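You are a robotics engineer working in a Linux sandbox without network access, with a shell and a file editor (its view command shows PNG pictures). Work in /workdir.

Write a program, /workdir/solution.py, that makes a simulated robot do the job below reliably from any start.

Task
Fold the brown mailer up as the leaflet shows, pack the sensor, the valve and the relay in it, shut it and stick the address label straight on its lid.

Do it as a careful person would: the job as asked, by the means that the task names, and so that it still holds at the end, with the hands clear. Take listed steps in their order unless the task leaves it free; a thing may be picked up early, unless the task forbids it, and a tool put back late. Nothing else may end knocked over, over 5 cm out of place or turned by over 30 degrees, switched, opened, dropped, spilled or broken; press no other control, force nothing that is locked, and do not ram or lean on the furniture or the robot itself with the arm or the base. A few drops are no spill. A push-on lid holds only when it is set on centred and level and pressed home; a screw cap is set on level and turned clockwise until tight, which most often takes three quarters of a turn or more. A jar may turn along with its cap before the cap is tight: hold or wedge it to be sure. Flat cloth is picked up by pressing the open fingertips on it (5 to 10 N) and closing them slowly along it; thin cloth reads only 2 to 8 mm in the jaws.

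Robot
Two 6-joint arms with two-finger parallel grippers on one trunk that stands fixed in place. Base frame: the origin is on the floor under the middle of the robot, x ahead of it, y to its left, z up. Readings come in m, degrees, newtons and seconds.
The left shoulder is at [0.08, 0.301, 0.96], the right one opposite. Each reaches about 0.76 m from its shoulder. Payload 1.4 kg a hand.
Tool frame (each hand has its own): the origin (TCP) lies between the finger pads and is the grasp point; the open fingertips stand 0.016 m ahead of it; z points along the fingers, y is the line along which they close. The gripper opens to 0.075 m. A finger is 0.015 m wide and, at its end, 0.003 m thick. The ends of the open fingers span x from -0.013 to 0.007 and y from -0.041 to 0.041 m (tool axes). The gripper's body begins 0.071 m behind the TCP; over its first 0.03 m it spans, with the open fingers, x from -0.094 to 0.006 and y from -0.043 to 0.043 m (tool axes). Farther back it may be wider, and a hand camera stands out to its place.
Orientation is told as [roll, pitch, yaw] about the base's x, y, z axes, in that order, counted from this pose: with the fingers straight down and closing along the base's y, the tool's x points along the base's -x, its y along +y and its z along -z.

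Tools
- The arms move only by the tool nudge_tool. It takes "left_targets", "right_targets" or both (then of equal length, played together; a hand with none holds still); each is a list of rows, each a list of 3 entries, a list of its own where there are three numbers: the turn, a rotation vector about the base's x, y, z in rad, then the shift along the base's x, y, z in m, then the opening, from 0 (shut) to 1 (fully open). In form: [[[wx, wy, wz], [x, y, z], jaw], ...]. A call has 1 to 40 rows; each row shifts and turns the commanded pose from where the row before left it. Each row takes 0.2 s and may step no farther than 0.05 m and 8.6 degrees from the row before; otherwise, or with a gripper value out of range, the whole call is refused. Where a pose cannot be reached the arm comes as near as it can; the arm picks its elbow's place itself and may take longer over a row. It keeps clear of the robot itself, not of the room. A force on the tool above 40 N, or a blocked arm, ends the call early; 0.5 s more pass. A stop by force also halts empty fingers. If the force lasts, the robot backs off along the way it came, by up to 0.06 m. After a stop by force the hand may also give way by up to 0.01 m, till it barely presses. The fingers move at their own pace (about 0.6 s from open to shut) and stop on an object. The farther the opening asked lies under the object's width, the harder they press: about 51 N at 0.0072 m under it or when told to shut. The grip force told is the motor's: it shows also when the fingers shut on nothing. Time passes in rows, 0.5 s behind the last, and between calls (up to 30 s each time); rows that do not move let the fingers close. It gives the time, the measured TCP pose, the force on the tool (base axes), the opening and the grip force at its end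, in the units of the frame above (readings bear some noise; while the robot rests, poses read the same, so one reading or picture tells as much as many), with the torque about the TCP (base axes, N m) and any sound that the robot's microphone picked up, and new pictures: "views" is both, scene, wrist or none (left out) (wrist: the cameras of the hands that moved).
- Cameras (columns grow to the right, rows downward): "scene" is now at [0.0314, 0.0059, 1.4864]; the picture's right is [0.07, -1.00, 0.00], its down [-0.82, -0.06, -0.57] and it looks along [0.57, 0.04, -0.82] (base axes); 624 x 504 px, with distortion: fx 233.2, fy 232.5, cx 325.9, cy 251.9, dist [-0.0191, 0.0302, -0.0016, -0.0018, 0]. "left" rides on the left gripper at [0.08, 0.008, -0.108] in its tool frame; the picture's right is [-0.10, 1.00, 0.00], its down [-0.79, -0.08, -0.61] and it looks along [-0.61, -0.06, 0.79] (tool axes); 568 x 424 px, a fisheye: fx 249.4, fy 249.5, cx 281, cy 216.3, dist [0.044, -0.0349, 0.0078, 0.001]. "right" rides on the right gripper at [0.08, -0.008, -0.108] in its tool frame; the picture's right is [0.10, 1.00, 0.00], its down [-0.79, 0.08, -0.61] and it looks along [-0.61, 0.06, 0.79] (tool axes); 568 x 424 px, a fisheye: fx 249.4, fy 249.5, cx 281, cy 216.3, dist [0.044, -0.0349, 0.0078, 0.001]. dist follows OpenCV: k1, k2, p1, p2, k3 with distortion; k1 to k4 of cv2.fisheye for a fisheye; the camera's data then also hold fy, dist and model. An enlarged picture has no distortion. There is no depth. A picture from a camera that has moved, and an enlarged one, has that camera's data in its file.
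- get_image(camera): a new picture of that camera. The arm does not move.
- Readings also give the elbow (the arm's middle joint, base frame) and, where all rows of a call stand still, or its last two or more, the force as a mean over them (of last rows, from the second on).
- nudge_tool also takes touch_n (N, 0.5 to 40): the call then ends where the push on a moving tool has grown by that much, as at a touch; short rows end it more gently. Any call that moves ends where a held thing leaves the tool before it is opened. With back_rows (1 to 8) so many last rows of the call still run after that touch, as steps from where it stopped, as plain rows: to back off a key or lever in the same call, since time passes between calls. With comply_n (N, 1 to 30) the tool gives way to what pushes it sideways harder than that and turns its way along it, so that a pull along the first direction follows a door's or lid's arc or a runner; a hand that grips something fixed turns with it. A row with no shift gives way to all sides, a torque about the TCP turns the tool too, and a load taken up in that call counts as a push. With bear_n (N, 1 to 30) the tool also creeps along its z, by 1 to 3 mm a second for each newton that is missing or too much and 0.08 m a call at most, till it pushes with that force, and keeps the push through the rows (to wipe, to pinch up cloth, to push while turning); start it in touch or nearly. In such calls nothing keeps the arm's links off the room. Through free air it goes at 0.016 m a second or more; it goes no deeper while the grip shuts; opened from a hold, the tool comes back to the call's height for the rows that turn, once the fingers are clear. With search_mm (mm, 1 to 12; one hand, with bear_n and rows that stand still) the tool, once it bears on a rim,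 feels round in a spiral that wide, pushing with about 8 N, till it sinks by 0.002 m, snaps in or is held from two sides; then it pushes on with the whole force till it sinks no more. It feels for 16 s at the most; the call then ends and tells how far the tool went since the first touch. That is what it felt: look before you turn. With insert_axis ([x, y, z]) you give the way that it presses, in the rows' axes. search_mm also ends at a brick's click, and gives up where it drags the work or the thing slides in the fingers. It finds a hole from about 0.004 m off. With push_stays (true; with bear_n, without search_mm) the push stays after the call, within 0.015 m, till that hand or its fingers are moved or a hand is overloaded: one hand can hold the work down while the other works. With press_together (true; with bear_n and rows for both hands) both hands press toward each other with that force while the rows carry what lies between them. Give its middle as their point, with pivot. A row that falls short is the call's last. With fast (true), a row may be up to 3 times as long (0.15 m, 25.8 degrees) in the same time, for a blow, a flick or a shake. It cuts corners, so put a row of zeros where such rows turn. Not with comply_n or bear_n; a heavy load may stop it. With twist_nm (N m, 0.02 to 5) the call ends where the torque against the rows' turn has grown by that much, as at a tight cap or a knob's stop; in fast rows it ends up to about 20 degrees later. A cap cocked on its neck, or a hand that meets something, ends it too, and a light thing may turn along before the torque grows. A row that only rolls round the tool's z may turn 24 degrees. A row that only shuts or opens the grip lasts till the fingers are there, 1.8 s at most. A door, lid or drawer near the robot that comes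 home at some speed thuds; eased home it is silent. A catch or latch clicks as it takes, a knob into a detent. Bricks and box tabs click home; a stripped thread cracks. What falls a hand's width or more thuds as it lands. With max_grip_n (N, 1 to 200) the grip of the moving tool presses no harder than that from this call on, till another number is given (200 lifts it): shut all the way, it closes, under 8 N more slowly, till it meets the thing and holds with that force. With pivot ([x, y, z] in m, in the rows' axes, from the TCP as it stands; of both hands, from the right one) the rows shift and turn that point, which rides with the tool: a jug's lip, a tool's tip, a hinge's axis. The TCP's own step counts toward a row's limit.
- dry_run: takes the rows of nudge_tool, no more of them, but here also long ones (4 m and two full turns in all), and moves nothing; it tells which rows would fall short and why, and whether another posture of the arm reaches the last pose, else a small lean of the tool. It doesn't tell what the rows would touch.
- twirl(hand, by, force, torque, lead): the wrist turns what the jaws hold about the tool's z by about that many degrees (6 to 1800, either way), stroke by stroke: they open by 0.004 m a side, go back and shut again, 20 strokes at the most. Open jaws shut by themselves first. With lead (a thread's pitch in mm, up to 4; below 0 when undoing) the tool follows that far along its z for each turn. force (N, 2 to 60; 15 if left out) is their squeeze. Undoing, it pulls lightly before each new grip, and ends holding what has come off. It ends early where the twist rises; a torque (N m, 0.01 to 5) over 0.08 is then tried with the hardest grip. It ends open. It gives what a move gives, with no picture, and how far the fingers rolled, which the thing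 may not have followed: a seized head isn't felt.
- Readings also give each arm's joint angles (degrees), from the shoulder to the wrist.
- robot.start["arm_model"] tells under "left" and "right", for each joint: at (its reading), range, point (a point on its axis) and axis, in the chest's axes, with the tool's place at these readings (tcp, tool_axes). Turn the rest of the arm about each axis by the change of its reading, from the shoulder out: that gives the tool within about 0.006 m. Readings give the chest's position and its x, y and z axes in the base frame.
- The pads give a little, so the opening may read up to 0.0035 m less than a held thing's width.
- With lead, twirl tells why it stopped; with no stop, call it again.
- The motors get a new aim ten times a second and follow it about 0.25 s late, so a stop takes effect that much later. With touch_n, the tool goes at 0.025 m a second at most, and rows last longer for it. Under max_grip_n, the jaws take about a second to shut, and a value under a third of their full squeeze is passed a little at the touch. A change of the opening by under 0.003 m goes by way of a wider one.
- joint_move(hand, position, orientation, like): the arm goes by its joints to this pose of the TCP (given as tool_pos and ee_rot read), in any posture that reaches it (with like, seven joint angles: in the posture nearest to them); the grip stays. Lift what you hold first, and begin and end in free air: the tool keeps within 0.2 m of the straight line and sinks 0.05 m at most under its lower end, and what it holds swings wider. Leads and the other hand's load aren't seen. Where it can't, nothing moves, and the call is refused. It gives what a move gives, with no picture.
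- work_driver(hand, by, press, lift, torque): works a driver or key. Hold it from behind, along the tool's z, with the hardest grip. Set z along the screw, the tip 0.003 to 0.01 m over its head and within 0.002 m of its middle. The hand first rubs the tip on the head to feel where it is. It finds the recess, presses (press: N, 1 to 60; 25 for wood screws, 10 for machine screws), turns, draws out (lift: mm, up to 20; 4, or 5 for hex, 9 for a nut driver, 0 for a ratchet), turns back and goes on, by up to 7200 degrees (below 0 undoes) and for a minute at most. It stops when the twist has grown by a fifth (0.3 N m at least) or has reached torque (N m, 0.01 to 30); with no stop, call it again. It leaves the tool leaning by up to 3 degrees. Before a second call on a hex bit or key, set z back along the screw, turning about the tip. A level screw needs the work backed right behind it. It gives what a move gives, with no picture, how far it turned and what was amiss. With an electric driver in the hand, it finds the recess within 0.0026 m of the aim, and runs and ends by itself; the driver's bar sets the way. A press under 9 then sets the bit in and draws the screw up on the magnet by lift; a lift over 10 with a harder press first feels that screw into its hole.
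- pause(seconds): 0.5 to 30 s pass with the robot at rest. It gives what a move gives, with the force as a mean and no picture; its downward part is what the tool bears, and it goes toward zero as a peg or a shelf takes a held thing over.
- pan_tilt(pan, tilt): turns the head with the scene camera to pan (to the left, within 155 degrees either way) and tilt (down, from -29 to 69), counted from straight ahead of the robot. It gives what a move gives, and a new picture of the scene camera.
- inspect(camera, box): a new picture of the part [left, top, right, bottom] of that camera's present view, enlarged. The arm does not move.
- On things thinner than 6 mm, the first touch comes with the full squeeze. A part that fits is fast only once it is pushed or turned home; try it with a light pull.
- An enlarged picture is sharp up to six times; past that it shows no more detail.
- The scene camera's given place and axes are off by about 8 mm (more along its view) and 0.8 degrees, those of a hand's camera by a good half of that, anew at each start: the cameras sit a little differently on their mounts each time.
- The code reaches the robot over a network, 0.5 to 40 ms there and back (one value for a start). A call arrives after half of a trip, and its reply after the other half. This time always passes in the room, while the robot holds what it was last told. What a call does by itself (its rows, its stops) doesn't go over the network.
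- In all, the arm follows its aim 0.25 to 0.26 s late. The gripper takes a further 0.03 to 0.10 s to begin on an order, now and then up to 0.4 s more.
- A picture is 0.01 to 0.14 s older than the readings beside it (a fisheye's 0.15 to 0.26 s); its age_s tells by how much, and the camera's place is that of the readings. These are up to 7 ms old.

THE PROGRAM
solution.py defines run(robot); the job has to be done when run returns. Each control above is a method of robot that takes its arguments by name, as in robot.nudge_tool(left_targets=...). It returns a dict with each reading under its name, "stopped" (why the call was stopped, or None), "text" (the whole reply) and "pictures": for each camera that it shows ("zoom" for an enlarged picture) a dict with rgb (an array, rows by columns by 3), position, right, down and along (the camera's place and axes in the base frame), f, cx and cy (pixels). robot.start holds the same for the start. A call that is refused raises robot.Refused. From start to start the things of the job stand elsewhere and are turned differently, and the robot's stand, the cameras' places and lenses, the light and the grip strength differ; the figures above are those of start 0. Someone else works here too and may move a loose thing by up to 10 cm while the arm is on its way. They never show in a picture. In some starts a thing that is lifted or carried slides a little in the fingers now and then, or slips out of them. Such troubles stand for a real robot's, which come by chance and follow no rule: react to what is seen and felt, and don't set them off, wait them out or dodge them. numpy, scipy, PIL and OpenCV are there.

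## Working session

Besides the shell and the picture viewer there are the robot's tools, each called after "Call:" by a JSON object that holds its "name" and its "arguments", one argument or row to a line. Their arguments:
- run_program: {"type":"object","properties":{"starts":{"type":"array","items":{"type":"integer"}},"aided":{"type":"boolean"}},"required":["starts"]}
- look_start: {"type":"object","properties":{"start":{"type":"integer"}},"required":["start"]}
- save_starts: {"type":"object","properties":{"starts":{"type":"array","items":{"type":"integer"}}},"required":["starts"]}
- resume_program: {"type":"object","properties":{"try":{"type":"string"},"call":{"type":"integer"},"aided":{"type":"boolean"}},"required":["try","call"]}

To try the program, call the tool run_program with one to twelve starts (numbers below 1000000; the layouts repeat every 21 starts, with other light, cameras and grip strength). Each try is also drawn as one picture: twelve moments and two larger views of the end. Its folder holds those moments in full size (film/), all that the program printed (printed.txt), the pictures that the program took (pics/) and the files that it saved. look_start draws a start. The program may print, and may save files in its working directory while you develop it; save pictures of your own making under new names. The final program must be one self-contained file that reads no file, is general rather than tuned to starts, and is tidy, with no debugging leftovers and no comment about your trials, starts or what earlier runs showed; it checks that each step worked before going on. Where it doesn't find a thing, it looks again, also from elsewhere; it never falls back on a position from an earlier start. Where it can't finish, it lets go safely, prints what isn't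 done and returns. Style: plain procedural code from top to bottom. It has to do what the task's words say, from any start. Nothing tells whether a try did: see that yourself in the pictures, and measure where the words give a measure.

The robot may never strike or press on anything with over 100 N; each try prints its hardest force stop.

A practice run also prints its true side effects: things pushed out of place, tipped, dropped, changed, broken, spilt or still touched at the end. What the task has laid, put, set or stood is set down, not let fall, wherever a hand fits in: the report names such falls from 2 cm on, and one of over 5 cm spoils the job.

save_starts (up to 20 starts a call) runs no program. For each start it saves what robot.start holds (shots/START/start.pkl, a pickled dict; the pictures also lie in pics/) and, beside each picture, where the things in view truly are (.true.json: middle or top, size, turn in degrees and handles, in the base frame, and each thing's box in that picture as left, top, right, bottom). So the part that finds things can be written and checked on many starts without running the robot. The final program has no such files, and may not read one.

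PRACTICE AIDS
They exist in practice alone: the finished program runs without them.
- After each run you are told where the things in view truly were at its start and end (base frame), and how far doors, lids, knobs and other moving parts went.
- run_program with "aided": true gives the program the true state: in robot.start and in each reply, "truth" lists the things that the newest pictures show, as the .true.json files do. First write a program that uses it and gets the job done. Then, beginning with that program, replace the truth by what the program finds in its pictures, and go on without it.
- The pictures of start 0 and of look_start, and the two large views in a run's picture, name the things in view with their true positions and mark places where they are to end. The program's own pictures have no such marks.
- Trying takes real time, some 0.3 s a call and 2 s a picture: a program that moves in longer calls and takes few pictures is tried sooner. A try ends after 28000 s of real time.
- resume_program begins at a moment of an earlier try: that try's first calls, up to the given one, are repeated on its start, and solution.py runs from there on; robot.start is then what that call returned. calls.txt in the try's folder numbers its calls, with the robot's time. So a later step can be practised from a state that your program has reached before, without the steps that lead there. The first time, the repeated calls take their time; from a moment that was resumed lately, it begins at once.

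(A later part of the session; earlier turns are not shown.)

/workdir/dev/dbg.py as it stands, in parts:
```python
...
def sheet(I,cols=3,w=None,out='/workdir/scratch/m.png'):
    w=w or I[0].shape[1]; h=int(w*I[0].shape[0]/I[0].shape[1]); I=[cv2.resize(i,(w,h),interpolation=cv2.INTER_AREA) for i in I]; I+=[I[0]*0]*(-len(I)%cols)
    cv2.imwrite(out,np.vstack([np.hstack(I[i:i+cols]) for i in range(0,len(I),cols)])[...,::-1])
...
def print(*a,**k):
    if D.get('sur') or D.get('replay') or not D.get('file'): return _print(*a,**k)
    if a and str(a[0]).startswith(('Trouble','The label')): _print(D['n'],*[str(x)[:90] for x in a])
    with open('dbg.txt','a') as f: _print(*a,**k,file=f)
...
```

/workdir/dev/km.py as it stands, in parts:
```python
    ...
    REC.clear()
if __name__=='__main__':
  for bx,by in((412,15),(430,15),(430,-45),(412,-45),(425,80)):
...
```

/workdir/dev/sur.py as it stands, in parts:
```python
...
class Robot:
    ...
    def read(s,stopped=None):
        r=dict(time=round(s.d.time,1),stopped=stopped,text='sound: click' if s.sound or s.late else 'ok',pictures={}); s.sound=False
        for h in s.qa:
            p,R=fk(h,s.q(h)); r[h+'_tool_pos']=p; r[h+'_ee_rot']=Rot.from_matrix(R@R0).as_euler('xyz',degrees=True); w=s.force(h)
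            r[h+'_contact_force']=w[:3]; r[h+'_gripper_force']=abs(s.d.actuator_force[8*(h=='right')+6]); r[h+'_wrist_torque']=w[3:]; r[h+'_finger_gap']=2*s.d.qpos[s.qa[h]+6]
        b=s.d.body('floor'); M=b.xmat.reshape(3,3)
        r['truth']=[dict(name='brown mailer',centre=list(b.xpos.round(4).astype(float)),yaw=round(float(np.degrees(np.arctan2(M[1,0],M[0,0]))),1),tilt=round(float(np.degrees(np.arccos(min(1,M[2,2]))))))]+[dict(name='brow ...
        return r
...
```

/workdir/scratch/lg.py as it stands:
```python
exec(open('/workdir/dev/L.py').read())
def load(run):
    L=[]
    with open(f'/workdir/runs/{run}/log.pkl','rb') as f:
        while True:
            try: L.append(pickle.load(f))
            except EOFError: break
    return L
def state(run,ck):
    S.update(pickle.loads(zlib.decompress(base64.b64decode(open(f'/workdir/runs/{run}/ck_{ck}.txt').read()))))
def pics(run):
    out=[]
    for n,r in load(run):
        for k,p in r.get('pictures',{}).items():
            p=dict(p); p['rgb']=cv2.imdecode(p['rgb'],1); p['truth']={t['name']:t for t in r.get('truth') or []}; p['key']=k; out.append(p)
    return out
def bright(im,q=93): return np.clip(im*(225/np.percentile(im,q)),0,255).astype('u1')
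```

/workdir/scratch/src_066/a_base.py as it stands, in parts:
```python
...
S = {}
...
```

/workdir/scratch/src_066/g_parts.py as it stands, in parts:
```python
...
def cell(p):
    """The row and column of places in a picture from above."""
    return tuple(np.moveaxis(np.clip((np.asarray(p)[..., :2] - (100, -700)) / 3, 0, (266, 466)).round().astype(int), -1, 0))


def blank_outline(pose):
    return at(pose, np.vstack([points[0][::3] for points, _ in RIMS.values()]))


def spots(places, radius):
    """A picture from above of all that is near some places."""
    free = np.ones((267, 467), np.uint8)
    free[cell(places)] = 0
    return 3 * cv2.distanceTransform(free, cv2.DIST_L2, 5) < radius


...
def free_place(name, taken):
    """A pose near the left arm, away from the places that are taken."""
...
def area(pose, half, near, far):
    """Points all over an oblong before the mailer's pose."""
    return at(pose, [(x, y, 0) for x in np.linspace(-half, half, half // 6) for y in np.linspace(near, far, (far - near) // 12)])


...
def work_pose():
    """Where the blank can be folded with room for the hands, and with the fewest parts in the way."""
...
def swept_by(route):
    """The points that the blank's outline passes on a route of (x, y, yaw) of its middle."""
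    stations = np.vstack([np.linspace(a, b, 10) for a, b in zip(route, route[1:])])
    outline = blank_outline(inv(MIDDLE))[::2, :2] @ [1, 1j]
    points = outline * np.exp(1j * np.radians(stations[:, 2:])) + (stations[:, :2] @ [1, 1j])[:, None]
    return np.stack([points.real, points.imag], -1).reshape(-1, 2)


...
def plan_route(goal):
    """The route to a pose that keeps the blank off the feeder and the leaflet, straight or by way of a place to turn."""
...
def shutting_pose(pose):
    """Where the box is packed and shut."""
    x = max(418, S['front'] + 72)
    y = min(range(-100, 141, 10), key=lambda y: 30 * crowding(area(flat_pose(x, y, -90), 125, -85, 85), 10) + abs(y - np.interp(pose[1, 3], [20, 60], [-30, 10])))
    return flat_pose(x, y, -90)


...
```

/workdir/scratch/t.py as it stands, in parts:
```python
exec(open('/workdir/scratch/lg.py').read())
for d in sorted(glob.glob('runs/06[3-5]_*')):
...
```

```bash
cd /workdir && cat src/a_base.py src/b_model.py src/d_move.py
```

```text
import itertools
import re

import numpy as np
import cv2
from scipy.optimize import least_squares
from scipy.spatial.transform import Rotation

# Lengths are in mm, angles in degrees, forces in N. A pose is a 4 x 4 matrix.

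TABLE = 740.0
SIDE = {'left': 1, 'right': -1}
S = {}


# ---------------------------------------------------------------- geometry

def sin(a):
    return np.sin(np.radians(a))


def cos(a):
    return np.cos(np.radians(a))


def unit(v):
    v = np.asarray(v, float)
    return v / (np.linalg.norm(v, axis=-1, keepdims=True) + 1e-12)


def shift(*p):
    T = np.eye(4)
    T[:3, 3] = np.ravel(p)
    return T


def turn(axis, angle, about=(0, 0, 0)):
    """The pose that turns by angle round the axis through a point."""
    T = np.eye(4)
    T[:3, :3] = cv2.Rodrigues(unit(axis) * np.radians(angle))[0]
    T[:3, 3] = about - T[:3, :3] @ about
    return T


def twist(v):
    """The pose made of a shift v[:3] and a rotation vector v[3:]."""
    return shift(v[:3]) @ turn(v[3:], np.linalg.norm(v[3:]))


def rotvec(T):
    return np.degrees(Rotation.from_matrix(T[:3, :3]).as_rotvec())


def inv(T):
    return np.linalg.inv(T)


def at(T, p):
    return np.asarray(p, float) @ T[:3, :3].T + T[:3, 3]


def flat_pose(x, y, yaw, z=TABLE):
    return shift(x, y, z) @ turn(Z, yaw)


def heading(T):
    return np.degrees(np.arctan2(T[1, 0], T[0, 0]))


def wrap(a, period=360):
    return (a + period / 2) % period - period / 2


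X, Y, Z = np.eye(3)
DOWN = np.diag([-1.0, 1, -1, 1])


# ---------------------------------------------------------------- the arms' joints

def chain(h, q):
    """A point on each joint's axis, the axes, and the tool's pose."""
    s = SIDE[h]
    base = shift(60, 300 * s, 960) @ turn(Z, -s * q[0])
    upper = base @ shift(20, 0, 0) @ turn(Y, q[1])
    fore = upper @ shift(0, 0, 264) @ turn(Y, q[2] - 90)
    wrist = fore @ shift(245, 0, 60) @ turn(Y, q[3] - 90)
    hand = wrist @ shift(0, 0, -74) @ turn(X, s * (q[4] - 90)) @ turn(Z, s * q[5]) @ DOWN
    points = np.array([T[:3, 3] for T in (base, upper, fore, wrist, hand, hand)])
    axes = np.array([-s * Z, base[:3, 1], base[:3, 1], base[:3, 1], s * wrist[:3, 0], -s * hand[:3, 2]])
    return points, axes, hand @ shift(44, 0, 166.3)


def forward(h, q):
    return chain(h, q)[2]


def joints_for(h, T):
    s = SIDE[h]
    w = at(T, [-44, 0, -166.3]) - [60, 300 * s, 960]
    yaw = np.degrees(np.arctan2(w[1], w[0]))
    pitch, roll, spin = Rotation.from_matrix((turn(Z, -yaw) @ T @ DOWN)[:3, :3]).as_euler('YXZ', degrees=True)
    v = np.array([np.hypot(w[0], w[1]) - 20 + 74 * sin(pitch), w[2] + 74 * cos(pitch)])
    fore = np.hypot(245, 60)
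    bend = np.degrees(np.arccos(np.clip((v @ v - 264 ** 2 - fore ** 2) / (2 * 264 * fore), -1, 1)))
    q2 = np.degrees(np.arctan2(v[0], v[1]) - np.arctan2(fore * sin(bend), 264 + fore * cos(bend)))
    q3 = bend + np.degrees(np.arctan2(60, 245))
    return np.array([-s * yaw, q2, q3, pitch + 180 - q2 - q3, s * roll + 90, s * spin])


def read_pose(h, reply):
    T = shift(1000 * np.array(reply[h + '_tool_pos']))
    T[:3, :3] = Rotation.from_euler('xyz', reply[h + '_ee_rot'], degrees=True).as_matrix()
    return T @ DOWN


# ---------------------------------------------------------------- the mailer
# Its own axes: the origin is under the middle of the floor, x runs along the front wall, y toward the lid.

CARD = 3.0


def mirrored(half):
    return half + [(-x, y) for x, y in half[::-1]]


def make_panels():
    """For each panel: its parent, a point of its crease, the crease's direction, and its outline in the flat blank."""
    notch = [(11 * cos(a), -124 + 11 * sin(a)) for a in (0, 25, 50, 75)]
    ear = [(90, 62.5), (141, 62.5), (144, 66), (144, 107), (120, 120.5), (90, 120.5)]
    wing = [(82.7, 126), (95, 128), (108, 136), (123, 153), (138, 176), (138, 214.5), (82.7, 233)]
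    panels = {
        'floor': (None, (0, 0), X, mirrored([(93, -59), (93, 59)])),
        'front': ('floor', (0, -59), -X, mirrored([(90, -59), (90, -124)] + notch)),
        'back': ('floor', (0, 59), X, mirrored([(90, 59), (90, 124)])),
        'lid': ('back', (0, 124), X, mirrored([(82.7, 124), (82.7, 239)])),
        'tuck': ('lid', (0, 239), X, mirrored([(77.5, 239), (77.5, 281), (72, 294), (60, 299)]))}
    for s, n in ((-1, 'L'), (1, 'R')):
        for name, parent, x, outline in (
                ('front_ear', 'front', 90, [(x, -y) for x, y in ear]),
                ('back_ear', 'back', 90, ear),
                ('wing', 'lid', 82.7, wing),
                ('outer', 'floor', 93, [(93, -59), (99, -60.5), (158.5, -60.5), (158.5, 60.5), (99, 60.5), (93, 59)]),
                ('top', 'outer' + n, 158.5, [(158.5, -56.5), (165, -56.5), (165, 56.5), (158.5, 56.5)]),
                ('inner', 'top' + n, 165, [(165, -56.5), (227.7, -53.7), (227.7, -43), (230.5, -43), (230.5, -20),
                                          (227.7, -20), (227.7, 20), (230.5, 20), (230.5, 43), (227.7, 43),
                                          (227.7, 53.7), (165, 56.5)])):
            panels[name + n] = (parent, (s * x, 0), -s * Y, [(s * x, y) for x, y in outline])
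    return panels


PANELS = make_panels()


def panel_poses(folds):
    """Where the folds take each panel of the flat blank."""
    poses = {None: np.eye(4)}
    for name, (parent, point, axis, _) in PANELS.items():
        poses[name] = poses[parent] @ turn(axis, folds.get(name, 0), np.array([*point, CARD / 2]))
    return poses


def make_rims():
    """Points along the outline of both faces of each panel, with the outline's direction."""
    rims = {}
    for name, (_, _, _, outline) in PANELS.items():
        corners = np.array(outline, float)
        points, ways = [], []
        for a, b in zip(corners, np.roll(corners, -1, 0)):
            n = int(np.linalg.norm(b - a) / 4) + 1
            points += [a + (b - a) * k / n for k in range(n)]
            ways += [unit(b - a) * (k > 0) for k in range(n)]
        rims[name] = (np.array([[(*p, z) for p in points] for z in (0, CARD)]), np.array([(*w, 0) for w in ways]))
    return rims


def make_lines():
    """The dark lines on the inner face (creases, cuts and slots): their panel, the folds that spoil them, and points."""
    lines = [('floor', ['front'], (-85, -59), (85, -59)), ('floor', ['back'], (-85, 59), (85, 59)),
             ('back', ['lid'], (-78, 124), (78, 124)), ('lid', ['tuck'], (-73, 239), (73, 239))]
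    for s, n in ((-1, 'L'), (1, 'R')):
        lines.append(('lid', ['wing' + n], (82.7 * s, 132), (82.7 * s, 228)))
        for t, wall in ((-1, 'front'), (1, 'back')):
            lines += [('floor', ['outer' + n], (86.7 * s, 22 * t), (86.7 * s, 41 * t)),
                      (wall, [wall + '_ear' + n], (90 * s, 67 * t), (90 * s, 117 * t)),
                      ('floor', [wall, wall + '_ear' + n, 'outer' + n], (100 * s, 61.5 * t), (138 * s, 61.5 * t))]
    return [(panel, spoil, np.linspace((*a, CARD), (*b, CARD), int(np.hypot(*np.subtract(a, b)) / 4)))
            for panel, spoil, a, b in lines]


def make_flat():
    """The flat blank as a picture of panel numbers, 1 mm a pixel, with its origin at (250, 150)."""
    flat = np.zeros((470, 500), np.float32)
    for i, (_, _, _, outline) in enumerate(PANELS.values()):
        cv2.fillPoly(flat, [np.round(np.add(outline, (250, 150))).astype(np.int32)], i + 1)
    return flat


RIMS, LINES, FLAT = make_rims(), make_lines(), make_flat()


def hidden(points, eye, poses):
    """Which points a panel hides from the eye; all in the mailer's axes."""
    covered = np.zeros(len(points), bool)
    for i, name in enumerate(PANELS):
        T = shift(0, 0, -CARD / 2) @ inv(poses[name])
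        p, e = at(T, points), at(T, eye)
        crossing = p + (e - p) * (p[:, 2:] / (p[:, 2:] - e[2] + 1e-9))
        u, v = np.clip(crossing[:, :2] + (250, 150), 0, (499, 469)).round().astype(int).T
        covered |= (p[:, 2] * e[2] < 0) & (abs(p[:, 2]) > 2.5) & (FLAT[v, u] == i + 1)
    return covered


# ---------------------------------------------------------------- moving the arms

LOW = np.array([-148, -88, 15, -88, 2, -118.0])
HIGH = np.array([173, 118, 175, 88, 178, 118.0])
STIFFNESS = np.radians([80, 80, 80, 10, 10, 10]) * 1000  # N mm a degree
FRICTION = np.array([0.35, 1.15, 0.9, 0.85, 0.65, 0.62])  # degrees by which a joint trails its command
TIP = np.array([0, 0, 16.0])
OPEN = 75.0


class Failed(Exception):
    """A step did not work."""


def require(condition, trouble):
    if not condition:
        raise Failed(trouble)


def call(name, **arguments):
    reply = getattr(S['robot'], name)(**arguments)
    if 'left_tool_pos' in reply:
        S['reply'] = reply
    S['clicks'] += reply['text'].count('click')
    return reply


def begin(robot):
    S.update(robot=robot, reply=robot.start, box=np.eye(4), folds={}, scene=np.eye(4), place=None, carried=None, pinch=None,
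             clicks=0)
    for h in SIDE:
        T = read_pose(h, robot.start)
        S[h] = dict(command=T, q=joints_for(h, T), lead=np.zeros(6), offsets=np.zeros(6), local=np.zeros(6),
                    trim=np.zeros(6), jaw=OPEN, way=way(T), mount=MOUNT[h])


def read_joints(h):
    return joints_for(h, read_pose(h, S['reply']))


def tool_pose(h):
    """Where the hand truly is."""
    return twist_at(forward(h, read_joints(h) + S[h]['offsets']), S[h]['local'])


def twist_at(T, v):
    """A tool pose shifted by v[:3] and turned by v[3:] about its tip, in base axes."""
    return shift(v[:3]) @ turn(v[3:], np.linalg.norm(v[3:]), at(T, TIP)) @ T


def gap(h):
    return 1000 * S['reply'][h + '_finger_gap']


def way(pose, point=TIP, force=(0, 0, 0), jaw=None, free=False):
    """A pose to pass, with the force that the tool's point is to push with; a free one is reached joint by joint."""
    return dict(pose=pose, point=np.array(point, float), force=np.array(force, float), jaw=jaw, free=free)


def aim(place, fingers, closing, point=TIP, force=(0, 0, 0), frame=None, **more):
    """The way that puts a point of the tool at a place; everything is given in the mailer's axes or another frame."""
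    frame = S['box'] if frame is None else frame
    z = unit(fingers)
    y = unit(closing - z * (z @ closing))
    T = np.eye(4)
    T[:3, :3] = np.column_stack([np.cross(y, z), y, z])
    return way(frame @ shift(place) @ T @ shift(-np.array(point)), point, frame[:3, :3] @ force, **more)


def shifted(w, by=(0, 0, 0), force=None, frame=None, **more):
    """The same way, moved along the mailer's axes or with another force."""
    R = (S['box'] if frame is None else frame)[:3, :3]
    return {**w, 'pose': shift(R @ by) @ w['pose'], 'force': w['force'] if force is None else R @ force,
            'jaw': None, 'free': False, **more}


def margin(h, pose):
    """By how many degrees the joints stay inside their ranges."""
    q = joints_for(h, pose) - S[h]['offsets']
    return min((q - LOW).min(), (HIGH - q).min(), q[2] - 20)


def leeway(h, pose, trunk=193):
    """How much room a pose leaves at the joints, over the table and before the trunk; 3 mm count as a degree."""
    x, y, z = np.vstack([chain(h, joints_for(h, pose))[0][3:5], at(pose, [[88, 0, -120], [-96, 45, -70], [-96, -45, -70]])]).T
    ahead = np.where(abs(y) > 230, 99, x - trunk + 20 * (z > 1010))
    return min(margin(h, pose), (z.min() - TABLE - 13) / 3, ahead.min() / 3)


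def between(h, a, b, step):
    """The ways of single rows from a to b."""
    start, end = at(a['pose'], b['point']), at(b['pose'], b['point'])
    spin = rotvec(b['pose'] @ inv(a['pose']))
    qa, qb = joints_for(h, a['pose']), joints_for(h, b['pose'])
    angle = np.linalg.norm(qb - qa) if b['free'] else np.linalg.norm(spin)
    n = int(max(np.linalg.norm(end - start) / step, angle / min(7.5, 0.6 * step),
                np.linalg.norm(b['force'] - a['force']) / 2.5)) + 1
    ways = []
    for t in np.arange(1, n + 1) / n:
        pose = shift(t * (end - start)) @ turn(spin, t * np.linalg.norm(spin), start) @ a['pose']
        if b['free']:
            straight, pose = pose, forward(h, qa + t * (qb - qa))
            pose = shift(max(0, (at(straight, TIP) - at(pose, TIP))[2]) * Z) @ pose
        ways.append({**b, 'pose': pose, 'force': a['force'] + t * (b['force'] - a['force'])})
    return ways


def command_for(h, w):
    """The command that brings the soft, rubbing joints to a way."""
    arm = S[h]
    q = joints_for(h, twist_at(w['pose'], arm['trim'] - arm['local'])) - arm['offsets']
    arm['lead'] = np.clip(arm['lead'] + 8 * (q - arm['q']), -FRICTION, FRICTION)
    arm['q'], arm['way'] = q, w
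    points, axes, T = chain(h, q)
    load = np.cross(axes, at(T, w['point']) - points) @ w['force'] / STIFFNESS
    return forward(h, np.clip(q + arm['lead'] + load, LOW + 0.5, HIGH - 0.5))


def move(step=30, rest=0, options=None, **ways):
    """Takes one or both hands along their ways, by about step mm a row; two hands keep in time way by way."""
    goals = []
    for i in range(max(map(len, ways.values()))):
        paths = {h: between(h, S[h]['way'], w[i], step) if i < len(w) else [S[h]['way']] for h, w in ways.items()}
        n = max(map(len, paths.values()))
        for k in range(n):
            goals.append({})
            for h, path in paths.items():
                w = path[-(-(k + 1) * len(path) // n) - 1]
                S[h]['jaw'] = S[h]['jaw'] if w['jaw'] is None else w['jaw']
                goals[-1][h] = command_for(h, w), S[h]['jaw']
    play(goals + goals[-1:] * rest, options or {}, (step <= 15) + (step <= 30))


def play(goals, options, bumps):
    """Sends the hands through commanded poses and openings, going on after so many stops."""
    while goals:
        rows, reached = {h: [] for h in goals[0]}, []
        command = {h: S[h]['command'] for h in rows}
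        for i, goal in enumerate(goals):
            steps = {h: np.r_[(T - command[h])[:3, 3], rotvec(T @ inv(command[h]))] for h, (T, _) in goal.items()}
            parts = int(max(max(np.linalg.norm(v[:3]) / 49, np.linalg.norm(v[3:]) / 8.5) for v in steps.values())) + 1
            if len(reached) + parts > 40:
                break
            for _ in range(parts):
                for h, v in steps.items():
                    rows[h].append([list(np.radians(v[3:] / parts)), list(v[:3] / parts / 1000), goal[h][1] / OPEN])
                    command[h] = shift(v[:3] / parts) @ turn(v[3:], np.linalg.norm(v[3:]) / parts, command[h][:3, 3]) @ command[h]
                reached.append((i, dict(command)))
        reply = call('nudge_tool', **{h + '_targets': r for h, r in rows.items()}, **options)
        cut = re.search(r'(?:stopped in|as the arm can:) row (\d+)', reply['text'])
        row = int(cut[1]) - 1 if cut else len(reached) - 1
        for h in rows:
            before, goal = reached[row - 1][1][h] if row else S[h]['command'], reached[row][1][h]
            short = re.search(h + r' hand out of reach.*?short by ([\d.]+) m and ([\d.]+) deg', reply['text'])
            S[h]['command'] = stopped_short(before, goal, short) if short else goal
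        if 'out of reach' in reply['text'] and not reply['stopped']:
            require(all(apart(S[h]['command'], goals[reached[row][0]][h][0]) < 70 for h in rows), 'a hand cannot get to its place')
        goals = goals[reached[row][0] + (not reply['stopped']):]
        if reply['stopped']:
            goals = [{h: (S[h]['command'], S[h]['jaw']) for h in SIDE} | goal for goal in goals]
            for h in SIDE:
                S[h]['command'] = read_pose(h, reply)
            bumps -= 'held thing left' not in reply['stopped']
            require(bumps >= 0, 'a move ended short: ' + reply['stopped'])


def apart(a, b):
    """How far two poses are apart, with 3 mm for each degree."""
    return np.linalg.norm((b - a)[:3, 3]) + 3 * np.linalg.norm(rotvec(b @ inv(a)))


def stopped_short(a, b, short):
    """Where the command stands after a row from a to b has fallen short."""
    t = np.clip(1 - (1000 * float(short[1]) + 3 * float(short[2])) / (apart(a, b) + 1e-9), 0, 1)
    spin = rotvec(b @ inv(a))
    return shift(t * (b - a)[:3, 3]) @ turn(spin, t * np.linalg.norm(spin), a[:3, 3]) @ a


def miss(h):
    """How far the tool's point is from its way, in the mailer's axes."""
    w = S[h]['way']
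    return S['box'][:3, :3].T @ (at(tool_pose(h), w['point']) - at(w['pose'], w['point']))


def where(h, point=None):
    """The place of a point of the tool in the mailer's axes."""
    return at(inv(S['box']) @ tool_pose(h), S[h]['way']['point'] if point is None else point)


def settle(h, axes=(1, 1, 1), close=0.8, tries=3):
    """Corrects the command till the hand is on its way along the given axes of the mailer."""
    for _ in range(tries):
        off = S['box'][:3, :3] @ (miss(h) * axes)
        tilt = rotvec(tool_pose(h) @ inv(S[h]['way']['pose']))
        if np.linalg.norm(off) < close:
            return
        S[h]['trim'] = np.clip(S[h]['trim'] - 0.7 * np.r_[off, tilt], -25, 25)
        move(**{h: [S[h]['way']]})


def approach(h, ways):
    """Goes along ways twice, the second time corrected by what the hand has missed their end by."""
    move(step=8, **{h: ways})
    S[h]['trim'][:3] -= S['box'][:3, :3] @ miss(h)
    move(step=8, **{h: ways})


def travel(**ways):
    """Takes hands through free air."""
    for h in ways:
        S[h]['trim'] = np.zeros(6)
    move(step=45, **{h: [{**w, 'free': True} for w in path] for h, path in ways.items()})


def parked(h):
    return way(shift(270, 400 * SIDE[h], 960) @ DOWN, jaw=OPEN)


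def ready(h):
    """The way over the table from which a hand goes out to the parts."""
    return way(shift(330, min(330, S['edge'] - 110) if h == 'left' else -330, 920) @ DOWN)


def aside(h):
    """The way on which an arm hides nothing of the table."""
    return way(shift(200, 470 * SIDE[h], 1010) @ turn(Z, 30 * SIDE[h]) @ DOWN, jaw=OPEN)
```

```bash
cd /workdir && cat src/h_lid.py && cat dev/dbg.py && ls runs | tail -40 && cat dev/L.py
```

```text
# ---------------------------------------------------------------- shutting the lid

CORNER = 40  # how far from the tuck flap's crease the fingertips lie
TUCK = 114  # how far the tuck flap is creased
SHUT = 85  # from this angle on the lid counts as shut
SQUEEZE = 118  # how far it is bent while the lid comes down; it clears the front wall from 103 degrees on


def lid_angle():
    return fold('back') + fold('lid') - 90


def panel(name, lid, **more):
    """The pose of a panel with the lid at an angle from upright; in the end the back wall gives way."""
    back = np.interp(lid, [20, 50], [S['folds']['back'], 88])
    return S['box'] @ panel_poses({**S['folds'], 'back': back, 'lid': lid + 90 - back, **more})[name]


def backed(w, by, **more):
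    """The same way, drawn back along the fingers."""
    return shifted(w, -by * Z, np.zeros(3), frame=w['pose'], **more)


def steer(h, hold, ways, step=8):
    """Like pinned, but after each way the command is corrected by what the hand has missed it by."""
    for w in ways:
        pinned(h, hold, [w], step)
        debug('steer', miss(h), S['box'][:3, :3].T @ S[h]['trim'][:3])
        S[h]['trim'][:3] = np.clip(S[h]['trim'][:3] - 0.6 * S['box'][:3, :3] @ miss(h), -30, 30)


def on_wing(h, angle, down=0):
    """The way that pinches a wing of the upright lid."""
    s, name = SIDE[h], 'wing' + LETTER[h]
    w = aim([-116 * s, 194, CARD / 2], [s * sin(62), -cos(62), 0], -s * Z, frame=panel(name, lid_angle(), **{name: angle}), jaw=0)
    return {**w, 'force': -down * Z}


def turn_wings():
    """Pinches both wings and turns them in, one after the other."""
    first = {h: on_wing(h, max(18, fold('wing' + LETTER[h]))) for h in SIDE}
    travel(**{h: [shifted(w, [-90 * SIDE[h], -5, 45], jaw=56), shifted(w, [-42 * SIDE[h], 3, 20])] for h, w in first.items()})
    move(step=12, **{h: [shifted(w)] for h, w in first.items()})
    for h in SIDE:
        settle(h, close=2, tries=2)
    move(rest=2, **{h: [w] for h, w in first.items()})
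    rep('left', 'pinch'); rep('right', 'pinch')
    require(min(map(gap, SIDE)) > 0.8, 'the fingers have missed a wing')
    there = (60, 80, 100, 115, 115, 100, 80, 55)
    angles = [(a, a) for a in (25, 40)] + [(a, 40) for a in there] + [(55, a) for a in there]
    move(step=14, **{h: [on_wing(h, pair[i], 1) for pair in angles] for i, h in enumerate(SIDE)})
    move(step=15, **{h: [on_wing(h, 55)] + [backed(on_wing(h, 55), 0, jaw=30)] * 2 + [backed(on_wing(h, 55), 50)] for h in SIDE})
    S['folds'].update(wingL=55, wingR=55)
    park()


def round_wing(h, angle, effort=1):
    """The way of one finger on a wing's outer face, while the other one comes behind the lid."""
    s = SIDE[h]
    along, normal = -s * X * cos(angle) + Z * sin(angle), s * X * sin(angle) + Z * cos(angle)
    place = [-82.7 * s, 186, CARD / 2] + 40 * along - 2 * normal
    jaw = place[2] + np.interp(angle, [90, 135], [12, 2])
    force = np.interp(angle, [50, 100, 140, 170], [0, 5, 5, 0]) * s * X + np.interp(angle, [50, 70, 100], [0, 1, 0]) * Z
    return aim(place, [s * sin(70), -cos(70), 0], -s * Z, [-6, -s * jaw / 2, 16], effort * force, panel('lid', lid_angle()), jaw=jaw)


def flatten_wing(h):
    """Squeezes a wing flat onto the lid, so that it then stays square to it."""
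    s, g = SIDE[h], OTHER[h]
    hold = aim([30 * s, -61, 42], [-0.45 * s, 0, -1], -s * Y, force=-14 * Z, jaw=0)
    rest = S['folds']['wing' + LETTER[h]]
    first = round_wing(h, rest - 12, 0)
    travel(**{h: [shifted(first, [-55 * s, -8, 12], jaw=first['jaw']), shifted(first, -10 * s * X)], g: [idle(hold, 90, jaw=30), idle(hold, 40)]})
    move(step=10, **{h: [first], g: [idle(hold)] + [idle(hold, jaw=0)] * 3 + [hold]})
    steer(h, hold, [round_wing(h, a) for a in np.linspace(rest + 10, 135, 5)], 9)
    pinned(h, hold, [round_wing(h, 150), shifted(round_wing(h, 178), -8 * s * X, jaw=0)] + [shifted(round_wing(h, 178), -8 * s * X, jaw=0)] * 3, 9)
    rep(h, 'flat')
    S[h]['trim'] = np.zeros(6)
    pinned(h, hold, [shifted(round_wing(h, a, 0), -8 * s * X, jaw=round_wing(h, a)['jaw']) for a in (165, 145, 125, 105)] + [
        shifted(round_wing(h, 90, 0), [-15 * s, -5, 0], jaw=70), shifted(round_wing(h, 90, 0), [-70 * s, -5, 20])], 14)
    lift(90, **{g: 30})
    S['folds']['wing' + LETTER[h]] = 95
    park()


def on_rim(h):
    """The way of shut fingers that hold the box down by the top of a side wall."""
    s = SIDE[h]
    return aim([-90 * s, -25, 69], [s * sin(42), 0.25, -cos(42)], -X, [3, 2.5 * s, 16], -17 * Z, jaw=0)


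def hold_rim():
    hold = on_rim('right')
    travel(right=[shifted(backed(hold, 70), -30 * Y, jaw=0), idle(hold, 10)])
    settle('right', close=1)
    move(step=8, right=[idle(hold), hold])
    return hold


def turn_tuck(hold):
    """Pinches the tuck flap and turns it forward, while the lid leans back to give the wrist room."""
    upright = lid_angle()

    def pinch(lid, tuck, push=0):
        return aim([-38, 274, CARD / 2], [sin(40), -cos(40), 0], -Z, frame=panel('tuck', lid, tuck=tuck), jaw=0) | {
            'force': -push * panel('lid', lid)[:3, 2]}

    first = pinch(upright - 4, max(24, fold('tuck')))
    travel(left=[shifted(first, [-80, -10, 45], jaw=60), shifted(first, [-30, -6, 42])])
    move(step=10, left=[first | {'jaw': None}])
    settle('left', close=2, tries=2)
    move(rest=2, left=[first])
    rep('left', 'pinch')
    require(gap('left') > 0.8, 'the fingers have missed the tuck flap')
    back = next(a for a in range(-24, -46, -2) if margin('left', pinch(a, TUCK + 2)['pose']) > 1 or a < -42)
    pinned('left', hold, [pinch(upright + t * (back - upright), t * (TUCK + 2), 1.5 + 1.5 * t) for t in np.linspace(0.3, 1, 7)], 10)
    rep('left', 'turned %d' % back); peek('turned', c=(0, 40, 110), half=200)
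    rest = 0.56 * TUCK - 7
    pinned('left', hold, [pinch(back + t * (25 - back), TUCK + t * (rest - 22 - TUCK), 3 - 4.5 * t) for t in np.linspace(0.2, 1, 5)], 14)
    free = backed(pinch(8, rest), 0, jaw=30)
    pinned('left', hold, [pinch(8, rest), free, free, backed(free, 55), shifted(backed(free, 55), -60 * X)], 15)
    S['folds'].update(lid=98 - S['folds']['back'], tuck=rest)


def tip_lid(hold):
    """Pushes the lid forward from behind, so that it stays within the arm's reach."""
    def behind(lid, force=0):
        return aim([-58, 222, -7], [sin(70), -cos(70), 0], -Z, force=force * Z, frame=panel('lid', lid), jaw=0)

    start = lid_angle() - 7
    travel(left=[shifted(behind(start), [-55, -8, 12], jaw=0)])
    pinned('left', hold, [behind(start)] + [behind(a, 2) for a in np.linspace(start + 12, 52, 5)], 12)
    rep('left', 'tipped')
    pinned('left', hold, [behind(a) for a in (45, 30, 15)] + [shifted(behind(15), [-70, 0, 30])], 15)
    S['folds']['lid'] = 112 - S['folds']['back']
    lift(right=0)


def astride(place, lean, point, force, jaw):
    """The way of the left hand, which comes from the side and has its fingers one behind the other."""
    return aim(place, 1.8 * X + Y * sin(lean) - Z * cos(lean), Y * cos(lean) + Z * sin(lean), point, force, jaw=jaw)


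def on_corner(lid, tuck, push=0, slack=0):
    """The way with the front fingertip on the tuck flap, which pushes toward the lid's hinge, and the other one behind the lid."""
    L, T = (inv(S['box']) @ panel(name, lid, tuck=tuck) for name in ('lid', 'tuck'))
    rear, front = at(L, [25, 239 - CORNER, -0.5]), at(T, [25, 239 + CORNER, -0.5])
    jaw, inward = min(np.linalg.norm(rear - front) + slack, OPEN), unit(at(L, [25, 124, 0]) - front)
    return astride(front, lid + tuck / 2 - 90, [6, -jaw / 2, 16], push * (inward - 0.15 * np.cross(X, inward)), jaw) | {'inward': inward}


def on_lid(lid, lean, force, jaw=OPEN):
    """The way of the rear fingertip on the lid, which pushes square to it."""
    T = inv(S['box']) @ panel('lid', lid)
    return astride(at(T, [25, 239 - CORNER, -0.5]), lean, [6, jaw / 2, 16], force * T[:3, 2], jaw)


def tuck_in(hold):
    """Takes the corner of lid and tuck flap between the fingers, and swings it down till the flap is in the box."""
    lid, rest = lid_angle(), fold('tuck')
    first = on_corner(lid + 2, rest + 6, slack=4)
    travel(left=[shifted(first, [-80, 0, 45], jaw=first['jaw']), shifted(first, [-10, 4, 30])])
    move(step=10, left=[shifted(first, [0, 0, 4])])
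    settle('left', close=2)
    trim = S['left']['trim'].copy()
    for angle, tuck in ((36, 74), (40, 88), (42, 100), (43, 109), (44, SQUEEZE), (46, SQUEEZE), (54, SQUEEZE), (63, SQUEEZE)):
        w = on_corner(max(angle, lid + 4), tuck, 5.5 * (min(tuck, TUCK) - rest) / (TUCK - rest), np.interp(tuck, [74, SQUEEZE], [8, 4]))
        pinned('left', hold, [w], 6)
        off = miss('left')
        S['left']['trim'][:3] -= S['box'][:3, :3] @ (0.4 * off + 0.4 * w['inward'] * (off @ w['inward']))
        debug('steer', off, S['box'][:3, :3].T @ S['left']['trim'][:3], 'in %.1f' % (off @ w['inward']), 'gap %.1f %.1f' % (gap('left'), w['jaw']))
        if PEEK: peek('', 'left')
    rep('left'); peek('swing', c=(0, 20, 90), half=170)
    S['left']['trim'] = trim
    pinned('left', hold, [on_lid(70, 25, 3, 56), on_lid(73, 8, 3, 62), on_lid(78, -8, 4, 66)], 6)
    rep('left'); peek('let go', c=(0, 20, 90), half=170)


def raise_lid(hold):
    """Pushes a lid that hangs too low back up, by the edge of the tuck flap."""
    def on_edge(lid, push=0, off=0):
        edge = at(inv(S['box']) @ panel('tuck', lid), [-25, 299, CARD / 2])
        return aim(edge - off * Y, [0.6, 0.25, -1], Y, [0, 4, 0], push * (Y + 0.2 * Z), jaw=0)

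    start = lid_angle()
    travel(left=[shifted(on_edge(start, 0, 14), [-30, 0, 60], jaw=0), on_edge(start, 0, 14)])
    pinned('left', hold, [on_edge(start, 1)] + [on_edge(a, 2) for a in np.linspace(start - 8, -20, 7)], 10)
    rep('left', 'raised'); peek('raised', c=(0, 20, 110), half=200)
    pinned('left', hold, [on_edge(0), on_edge(20, 0, 10), shifted(on_edge(30, 0, 20), -60 * X)], 15)
    lift(right=0)
    S['folds']['lid'] = 100 - fold('back')


def press_lid(hold):
    pinned('left', hold, [on_lid(90, -10, 6, 66), on_lid(90, -10, 11, 66)], 6)
    rep('left', 'pressed'); peek('pressed', c=(0, 20, 60), half=150)
    lift(120, left=66, right=0)
    S['folds'].update(lid=181 - fold('back'), tuck=85)


def view_lid():
    """Measures from the side how far the lid is shut, and where the box stands for the left hand."""
    def folds(lid):
        return {**S['folds'], 'lid': lid + 90 - fold('back'), 'tuck': 85 if lid > 66 else 52}

    travel(left=[aim([-125, 0, 170], X - Z, Y, jaw=OPEN)])
    pic = without_fingers('left')
    T, worth = inv(hand_camera('left')) @ S['box'], (pic['brown'] - 0.4) * pic['valid']
    S['folds'] = folds(max(range(10, 92, 3), key=lambda lid: (mailer_mask(pic, T, panel_poses(folds(lid))) * worth).sum()))
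    debug('lid', lid_angle())
    look('left', 6, dict(back=3, lid=5, tuck=6))
    debug('lid', lid_angle(), fold('back'), fold('tuck'))
    S['left']['local'] = np.zeros(6)


def see_lid():
    travel(right=[parked('right') | {'jaw': None}])
    view_lid()
    travel(left=[parked('left')])
    look(moved=8, needed=False)

def overlay(pic,T,folds,up=1):
    im=cv2.resize(pic['rgb'],None,fx=up,fy=up,interpolation=cv2.INTER_CUBIC); im=np.clip(im*(225/np.percentile(im,95)),0,255).astype('u1').copy(); poses=panel_poses(folds)
    for name,(rim,_) in RIMS.items():
        p=project(pic,at(T@poses[name],rim.mean(0))); cv2.polylines(im,[(np.clip((p+.5)*up-.5,-3000,3000)*8).astype('i4')],True,(255,0,255),1,cv2.LINE_AA,3)
    for p in match(pic,T,folds,3)[2]: cv2.circle(im,tuple(((p+.5)*up).astype(int)),1,(0,255,0),-1)
    return im
def sheet(I,cols=3,w=None,out='/workdir/scratch/m.png'):
    w=w or I[0].shape[1]; h=int(w*I[0].shape[0]/I[0].shape[1]); I=[cv2.resize(i,(w,h),interpolation=cv2.INTER_AREA) for i in I]; I+=[I[0]*0]*(-len(I)%cols)
    cv2.imwrite(out,np.vstack([np.hstack(I[i:i+cols]) for i in range(0,len(I),cols)])[...,::-1])
import pickle,zlib,base64,traceback,time
np.set_printoptions(precision=1,suppress=True,linewidth=200)
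D=dict(n=0,k=0,truth={})
_call=call
def call(name,**kw):
    r=_call(name,**kw); D['n']+=1
    if not D.get('sur') and not D.get('replay'):
        with open('log.pkl','ab') as f: pickle.dump((name,{**r,'pictures':{k:{**p,'rgb':cv2.imencode('.png',p['rgb'])[1]} for k,p in (r.get('pictures') or {}).items()}}),f)
    if r.get('truth'): D['truth']={t['name'].replace('brown mailer ',''):t for t in r['truth']}; D['tn']=D['n']
    ex=[l for l in r.get('text','').split('\n') if l and name=='nudge_tool' and not l.startswith(('left_','right_','time','chest','head','left joint','right joint','stops so far'))]
    if ex: print('  !',D['n'],ex)
    return r
_ov=overlay
def debug(*a,overlay=None):
    print('[%d]'%D['n'],*a,end='')
    if overlay and 'rgb' in overlay[0]:
        cv2.imwrite('o%03d.jpg'%D['n'],_ov(*overlay)[...,::-1])
        pickle.dump(({k:v for k,v in overlay[0].items() if k not in('brown','pale','warm','valid','red')},*overlay[1:]),open('o%03d.pkl'%D['n'],'wb'))
    print(' '+truths() if D.get('tn')==D['n'] else '')
def truths():
    T=D['truth']; o=' '.join('%s=%.0f'%(k.replace('left ','L').replace('right ','R').replace(' wall','').replace(' ',''),v['now']) for k,v in T.items() if abs(v.get('now',0))>0.7)
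    if 'brown mailer' in T: t=T['brown mailer']; o+=' box%s y%.0f t%d'%(at(inv(S['box']),np.array(t['centre'])*1000).round(0),wrap(t['yaw']-heading(S['box'])),t['tilt'])
    return '| '+o
def rep(h,tag=''):
    print('[%d]'%D['n'],tag,h[0],'at',where(h),'miss',miss(h),'rot',S['box'][:3,:3].T@rotvec(tool_pose(h)@inv(S[h]['way']['pose'])),'F',S['box'][:3,:3].T@S['reply'][h+'_contact_force'],'gap %.1f grip %.0f'%(gap(h),S['reply'][h+'_gripper_force']))
def peek(tag='',cam='scene',c=(0,0,30),half=170):
    if D.get('sur'): call('inspect')
    elif cam=='scene': p=enlarged(at(S['box'],c),half)
    else: p=picture(cam)
    debug(tag)
    if not D.get('sur') and not D.get('replay'): cv2.imwrite('o%03d.jpg'%D['n'],np.clip(p['rgb'][...,::-1]*(225/np.percentile(p['rgb'],95)),0,255).astype("u1"))
def checkpoint(name):
    st={k:v for k,v in S.items() if k not in('robot','reply','view','picture')}; st['view']={k:(v if k!='rgb' else np.zeros(v.shape,'u1')) for k,v in S['view'].items() if k not in('brown','pale','warm','valid','red')}
    st['reply']={k:v for k,v in S['reply'].items() if k not in('pictures','truth')}
    open('ck_%s.txt'%name,'w').write(base64.b64encode(zlib.compress(pickle.dumps(st))).decode()); print('CHECKPOINT',name,'call',D['n'],'t',S['reply']['time'])
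    open('ck_%s.n'%name,'w').write(str(D['n']))
def restore(robot):
    t,n=STATE[min(STATE,key=lambda t:abs(t-robot.start['time']))]; S.update(pickle.loads(zlib.decompress(base64.b64decode(t)))); S['robot']=robot; D['n']=n
_print=print
def print(*a,**k):
    if D.get('sur') or D.get('replay') or not D.get('file'): return _print(*a,**k)
    if a and str(a[0]).startswith(('Trouble','The label')): _print(D['n'],*[str(x)[:90] for x in a])
    with open('dbg.txt','a') as f: _print(*a,**k,file=f)
def parts_truth():
    T=D['truth']; b=T.get('brown mailer')
    if not b: return ''
    B=flat_pose(b['centre'][0]*1000,b['centre'][1]*1000,b['yaw'])
    return [(k[0],at(inv(B),np.array(T[k]['centre'])*1000).round().tolist(),round(wrap(T[k]['yaw']-b['yaw'])),round(T[k]['tilt'])) for k in PARTS if k in T and np.linalg.norm(np.subtract(T[k]['centre'],b['centre']))<0.15]

_move=move
def move(step=30,rest=0,options=None,**ways):
    for h,ws in ways.items():
        m=min((margin(h,w['pose']),i) for i,w in enumerate(ws))
        if m[0]<-1: print('  margin',D['n']+1,h,round(m[0]),m[1],joints_for(h,ws[m[1]]['pose']).round())
    return _move(step,rest,options,**ways)

def label_truth():
    T=D['truth']; b=T.get('brown mailer'); l=[v for k,v in T.items() if 'label' in k and 'feed' not in k]
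    if not b or not l: return ''
    return at(inv(flat_pose(b['centre'][0]*1000,b['centre'][1]*1000,b['yaw'])),np.array(l[0]['centre'])*1000),round(wrap(l[0]['yaw']-b['yaw'],90),1),l[0].get('tilt')
PEEK=False
062_start7
062_start9
063_start1
064_start0
064_start10
064_start12
064_start13
064_start14
064_start15
064_start2
064_start3
064_start4
064_start5
064_start6
064_start7
065_start10
065_start13
065_start15
065_start16
065_start17
065_start18
065_start19
065_start2
065_start3
065_start4
065_start6
065_start8
066_start0
066_start1
066_start11
066_start13
066_start15
066_start17
066_start19
066_start2
066_start4
066_start5
066_start7
066_start9
067_start0
import glob,pickle,time,sys,json
for f in sorted(glob.glob('/workdir/src/[a-y]_*.py'))+['/workdir/dev/dbg.py']: exec(compile(open(f).read(),f,'exec'))
np.set_printoptions(precision=2,suppress=True,linewidth=200)
```

```bash
cd /workdir && ls -d runs/06[2456]_start*/ck_01.txt | tr '\n' ' ' && cat > dev/routes.py <<'E'
exec(open('/workdir/scratch/lg.py').read())
import os
def best_runs():
    out={}
    for f in sorted(glob.glob('/workdir/runs/0[5-9][0-9]_start*/ck_01.txt')):
        run=f.split('/')[-2]
        if int(run[:3])>=62: out.setdefault(int(run.split('start')[1])%21,[]).append(run)
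    return out
def test(run):
    S.clear(); state(run,'01')
    goal=work_pose(); route=plan_route(goal); later=shutting_pose(goal)
    hands = np.vstack([area(goal, 285, -45, 20), area(goal, 170, -130, 125), area(later, 165, -130, 400), blank_outline(goal)])
    taken=spots(swept_by(route), 55) | spots(hands, 50)
    moved=[]; ok=True
    for name,part in list(S['parts'].items()):
        if taken[cell(part[:3,3])]:
            try:
                S['parts'][name]=free_place(name,cv2.dilate(taken.astype(np.uint8), np.ones((7, 7))) > 0); moved.append((name[0],S['parts'][name][:2,3].round().tolist()))
            except Failed: ok=False
    pts=swept_by(route); a=blank_outline(S['box'])
    print(run,'OK' if ok else 'NO ROOM','edge %d front %d'%(S['edge'],S['front']),route.round().astype(int).tolist(),'minroom',S['room'][cell(pts)].min(),'start',S['room'][cell(a)].min(),'n<6',(S['room'][cell(pts)]<6).sum(),moved)
if __name__=='__main__':
    for k,v in sorted(best_runs().items()):
        for run in v[-2:]:
            try: test(run)
            except Exception as e: print(run,'ERR',repr(e))
E
python3 dev/routes.py
```

```text
runs/064_start0/ck_01.txt runs/064_start10/ck_01.txt runs/064_start12/ck_01.txt runs/064_start13/ck_01.txt runs/064_start14/ck_01.txt runs/064_start15/ck_01.txt runs/064_start2/ck_01.txt runs/064_start3/ck_01.txt runs/064_start4/ck_01.txt runs/064_start5/ck_01.txt runs/064_start6/ck_01.txt runs/064_start7/ck_01.txt runs/065_start10/ck_01.txt runs/065_start13/ck_01.txt runs/065_start15/ck_01.txt runs/065_start16/ck_01.txt runs/065_start18/ck_01.txt runs/065_start19/ck_01.txt runs/065_start2/ck_01.txt runs/065_start3/ck_01.txt runs/065_start4/ck_01.txt runs/065_start6/ck_01.txt runs/065_start8/ck_01.txt runs/066_start0/ck_01.txt runs/066_start1/ck_01.txt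 runs/066_start11/ck_01.txt runs/066_start13/ck_01.txt runs/066_start15/ck_01.txt runs/066_start17/ck_01.txt runs/066_start19/ck_01.txt runs/066_start2/ck_01.txt runs/066_start4/ck_01.txt runs/066_start5/ck_01.txt runs/066_start7/ck_01.txt runs/066_start9/ck_01.txt 064_start0 OK edge 584 front 247 [[438, 106, -54], [418, 80, -90]] minroom 17.0 start 17.0 n<6 0 []
066_start0 OK edge 584 front 253 [[437, 105, -54], [418, 80, -90]] minroom 17.0 start 17.0 n<6 0 [('v', [523.0, 380.0])]
066_start1 OK edge 518 front 256 [[452, 11, -80], [430, 0, -90]] minroom 16.0 start 16.0 n<6 0 []
065_start2 OK edge 569 front 259 [[393, 69, -106], [430, 130, -90]] minroom 36.0 start 66.0 n<6 0 [('v', [583.0, 335.0]), ('r', [505.0, 392.0]), ('s', [607.0, 419.0])]
066_start2 OK edge 569 front 259 [[394, 69, -106], [430, 130, -90]] minroom 38.0 start 67.0 n<6 0 [('v', [583.0, 335.0]), ('r', [505.0, 392.0]), ('s', [607.0, 419.0])]
064_start3 OK edge 425 front 247 [[516, -9, 40], [430, 0, 270]] minroom 19.0 start 17.0 n<6 0 [('v', [595.0, 368.0]), ('r', [439.0, 368.0])]
065_start3 OK edge 422 front 244 [[516, -9, 40], [430, 0, 270]] minroom 17.0 start 17.0 n<6 0 [('v', [595.0, 365.0]), ('r', [436.0, 365.0])]
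065_start4 OK edge 425 front 253 [[473, -94, -82], [430, 0, -90]] minroom 17.0 start 17.0 n<6 0 [('v', [520.0, 329.0]), ('r', [538.0, 245.0]), ('s', [424.0, 365.0])]
066_start4 OK edge 425 front 250 [[473, -95, -82], [430, 0, -90]] minroom 17.0 start 17.0 n<6 0 [('v', [520.0, 329.0]), ('r', [538.0, 245.0]), ('s', [424.0, 365.0])]
064_start5 OK edge 374 front 196 [[403, -137, -58], [388, -120, -58], [388, -120, -90], [418, -30, -90]] minroom 0.0 start 17.0 n<6 7 [('r', [604.0, 317.0]), ('s', [415.0, 317.0])]
066_start5 NO ROOM edge 374 front 202 [[403, -137, -58], [430, 120, -58], [430, -20, -90]] minroom 0.0 start 15.0 n<6 17 []
064_start6 OK edge 419 front 247 [[414, -101, 50], [400, -90, 50], [400, -90, -90], [430, -90, -90]] minroom 0.0 start 26.0 n<6 6 [('v', [520.0, 329.0]), ('s', [475.0, 251.0])]
065_start6 OK edge 419 front 247 [[415, -102, 50], [430, 0, -90]] minroom 45.0 start 76.0 n<6 0 [('v', [520.0, 329.0]), ('r', [589.0, 263.0]), ('s', [421.0, 359.0])]
064_start7 OK edge 521 front 208 [[377, -7, -98], [388, 30, -98], [388, 30, -90], [418, 40, -90]] minroom 0.0 start 37.0 n<6 4 [('s', [520.0, 278.0])]
066_start7 OK edge 518 front 208 [[377, -7, -98], [388, 30, -98], [388, 30, -90], [418, 30, -90]] minroom 0.0 start 38.0 n<6 7 [('s', [526.0, 281.0])]
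065_start8 OK edge 419 front 295 [[486, -58, -68], [430, 0, -90]] minroom 31.0 start 31.0 n<6 0 [('r', [514.0, 338.0]), ('s', [616.0, 359.0])]
066_start9 OK edge 368 front 253 [[415, -32, -96], [430, -30, -90]] minroom 48.0 start 63.0 n<6 0 [('v', [523.0, 311.0]), ('r', [541.0, 227.0]), ('s', [628.0, 308.0])]
064_start10 OK edge 521 front 358 [[474, 20, 143], [471, 0, 270]] minroom 64.0 start 123.0 n<6 0 [('v', [496.0, 344.0])]
065_start10 OK edge 521 front 358 [[473, 20, 143], [471, 0, 270]] minroom 64.0 start 123.0 n<6 0 [('v', [496.0, 344.0])]
066_start11 OK edge 422 front 244 [[400, -5, -88], [430, 0, -90]] minroom 51.0 start 78.0 n<6 0 [('v', [520.0, 329.0]), ('r', [538.0, 245.0])]
064_start12 OK edge 422 front 247 [[467, -56, -121], [430, 0, -90]] minroom 21.0 start 24.0 n<6 0 [('v', [511.0, 332.0]), ('s', [412.0, 362.0])]
065_start13 OK edge 422 front 307 [[475, -110, -73], [430, 0, -90]] minroom 32.0 start 30.0 n<6 0 [('v', [520.0, 329.0]), ('s', [607.0, 281.0])]
066_start13 OK edge 422 front 307 [[475, -109, -73], [430, 0, -90]] minroom 32.0 start 31.0 n<6 0 [('v', [520.0, 329.0]), ('s', [607.0, 281.0])]
064_start14 OK edge 422 front 202 [[421, -83, 44], [418, -60, 44], [418, 0, 270]] minroom 0.0 start 39.0 n<6 5 [('v', [520.0, 329.0]), ('r', [424.0, 365.0])]
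065_start15 OK edge 374 front 292 [[441, -143, -68], [430, -30, -90]] minroom 52.0 start 52.0 n<6 0 [('s', [520.0, 317.0])]
066_start15 OK edge 374 front 292 [[441, -142, -68], [430, -30, -90]] minroom 50.0 start 50.0 n<6 0 [('s', [520.0, 317.0])]
065_start16 OK edge 530 front 205 [[345, 92, -76], [388, 60, -76], [388, 60, -90], [418, 50, -90]] minroom 0.0 start 69.0 n<6 8 [('r', [562.0, 299.0])]
066_start17 OK edge 371 front 289 [[461, -168, -93], [430, -30, -90]] minroom 44.0 start 39.0 n<6 0 [('v', [520.0, 314.0]), ('s', [625.0, 311.0])]
065_start18 OK edge 479 front 205 [[360, 59, -60], [418, 30, -90]] minroom 9.0 start 72.0 n<6 0 [('v', [535.0, 395.0])]
065_start19 OK edge 371 front 295 [[494, -156, -89], [430, -30, -90]] minroom 18.0 start 18.0 n<6 0 [('v', [442.0, 314.0]), ('s', [640.0, 314.0])]
066_start19 OK edge 371 front 292 [[494, -156, -89], [430, -30, -90]] minroom 18.0 start 18.0 n<6 0 [('v', [442.0, 314.0]), ('s', [637.0, 314.0])]
```

```bash
cd /workdir && cat > scratch/t.py <<'E'
__name__='x'; exec(open('/workdir/dev/routes.py').read())
I=[]
for run in ['066_start5','066_start7','064_start14','065_start16','065_start18','064_start6']:
    S.clear(); state(run,'01')
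    goal=work_pose(); route=plan_route(goal)
    im=cv2.cvtColor(np.clip(S['room']*8,0,255).astype('u1'),cv2.COLOR_GRAY2RGB)
    pts=swept_by(route); im[cell(pts)]=(0,160,255); im[cell(blank_outline(S['box']))]=(255,0,0); im[cell(blank_outline(goal))]=(0,200,0)
    im[S['room']==0]=(255,0,255)
    I.append(cv2.resize(im[::-1,::-1],None,fx=1.4,fy=1.4,interpolation=cv2.INTER_NEAREST))
sheet(I,3)
E
python3 scratch/t.py
```

```text
(no output)
```

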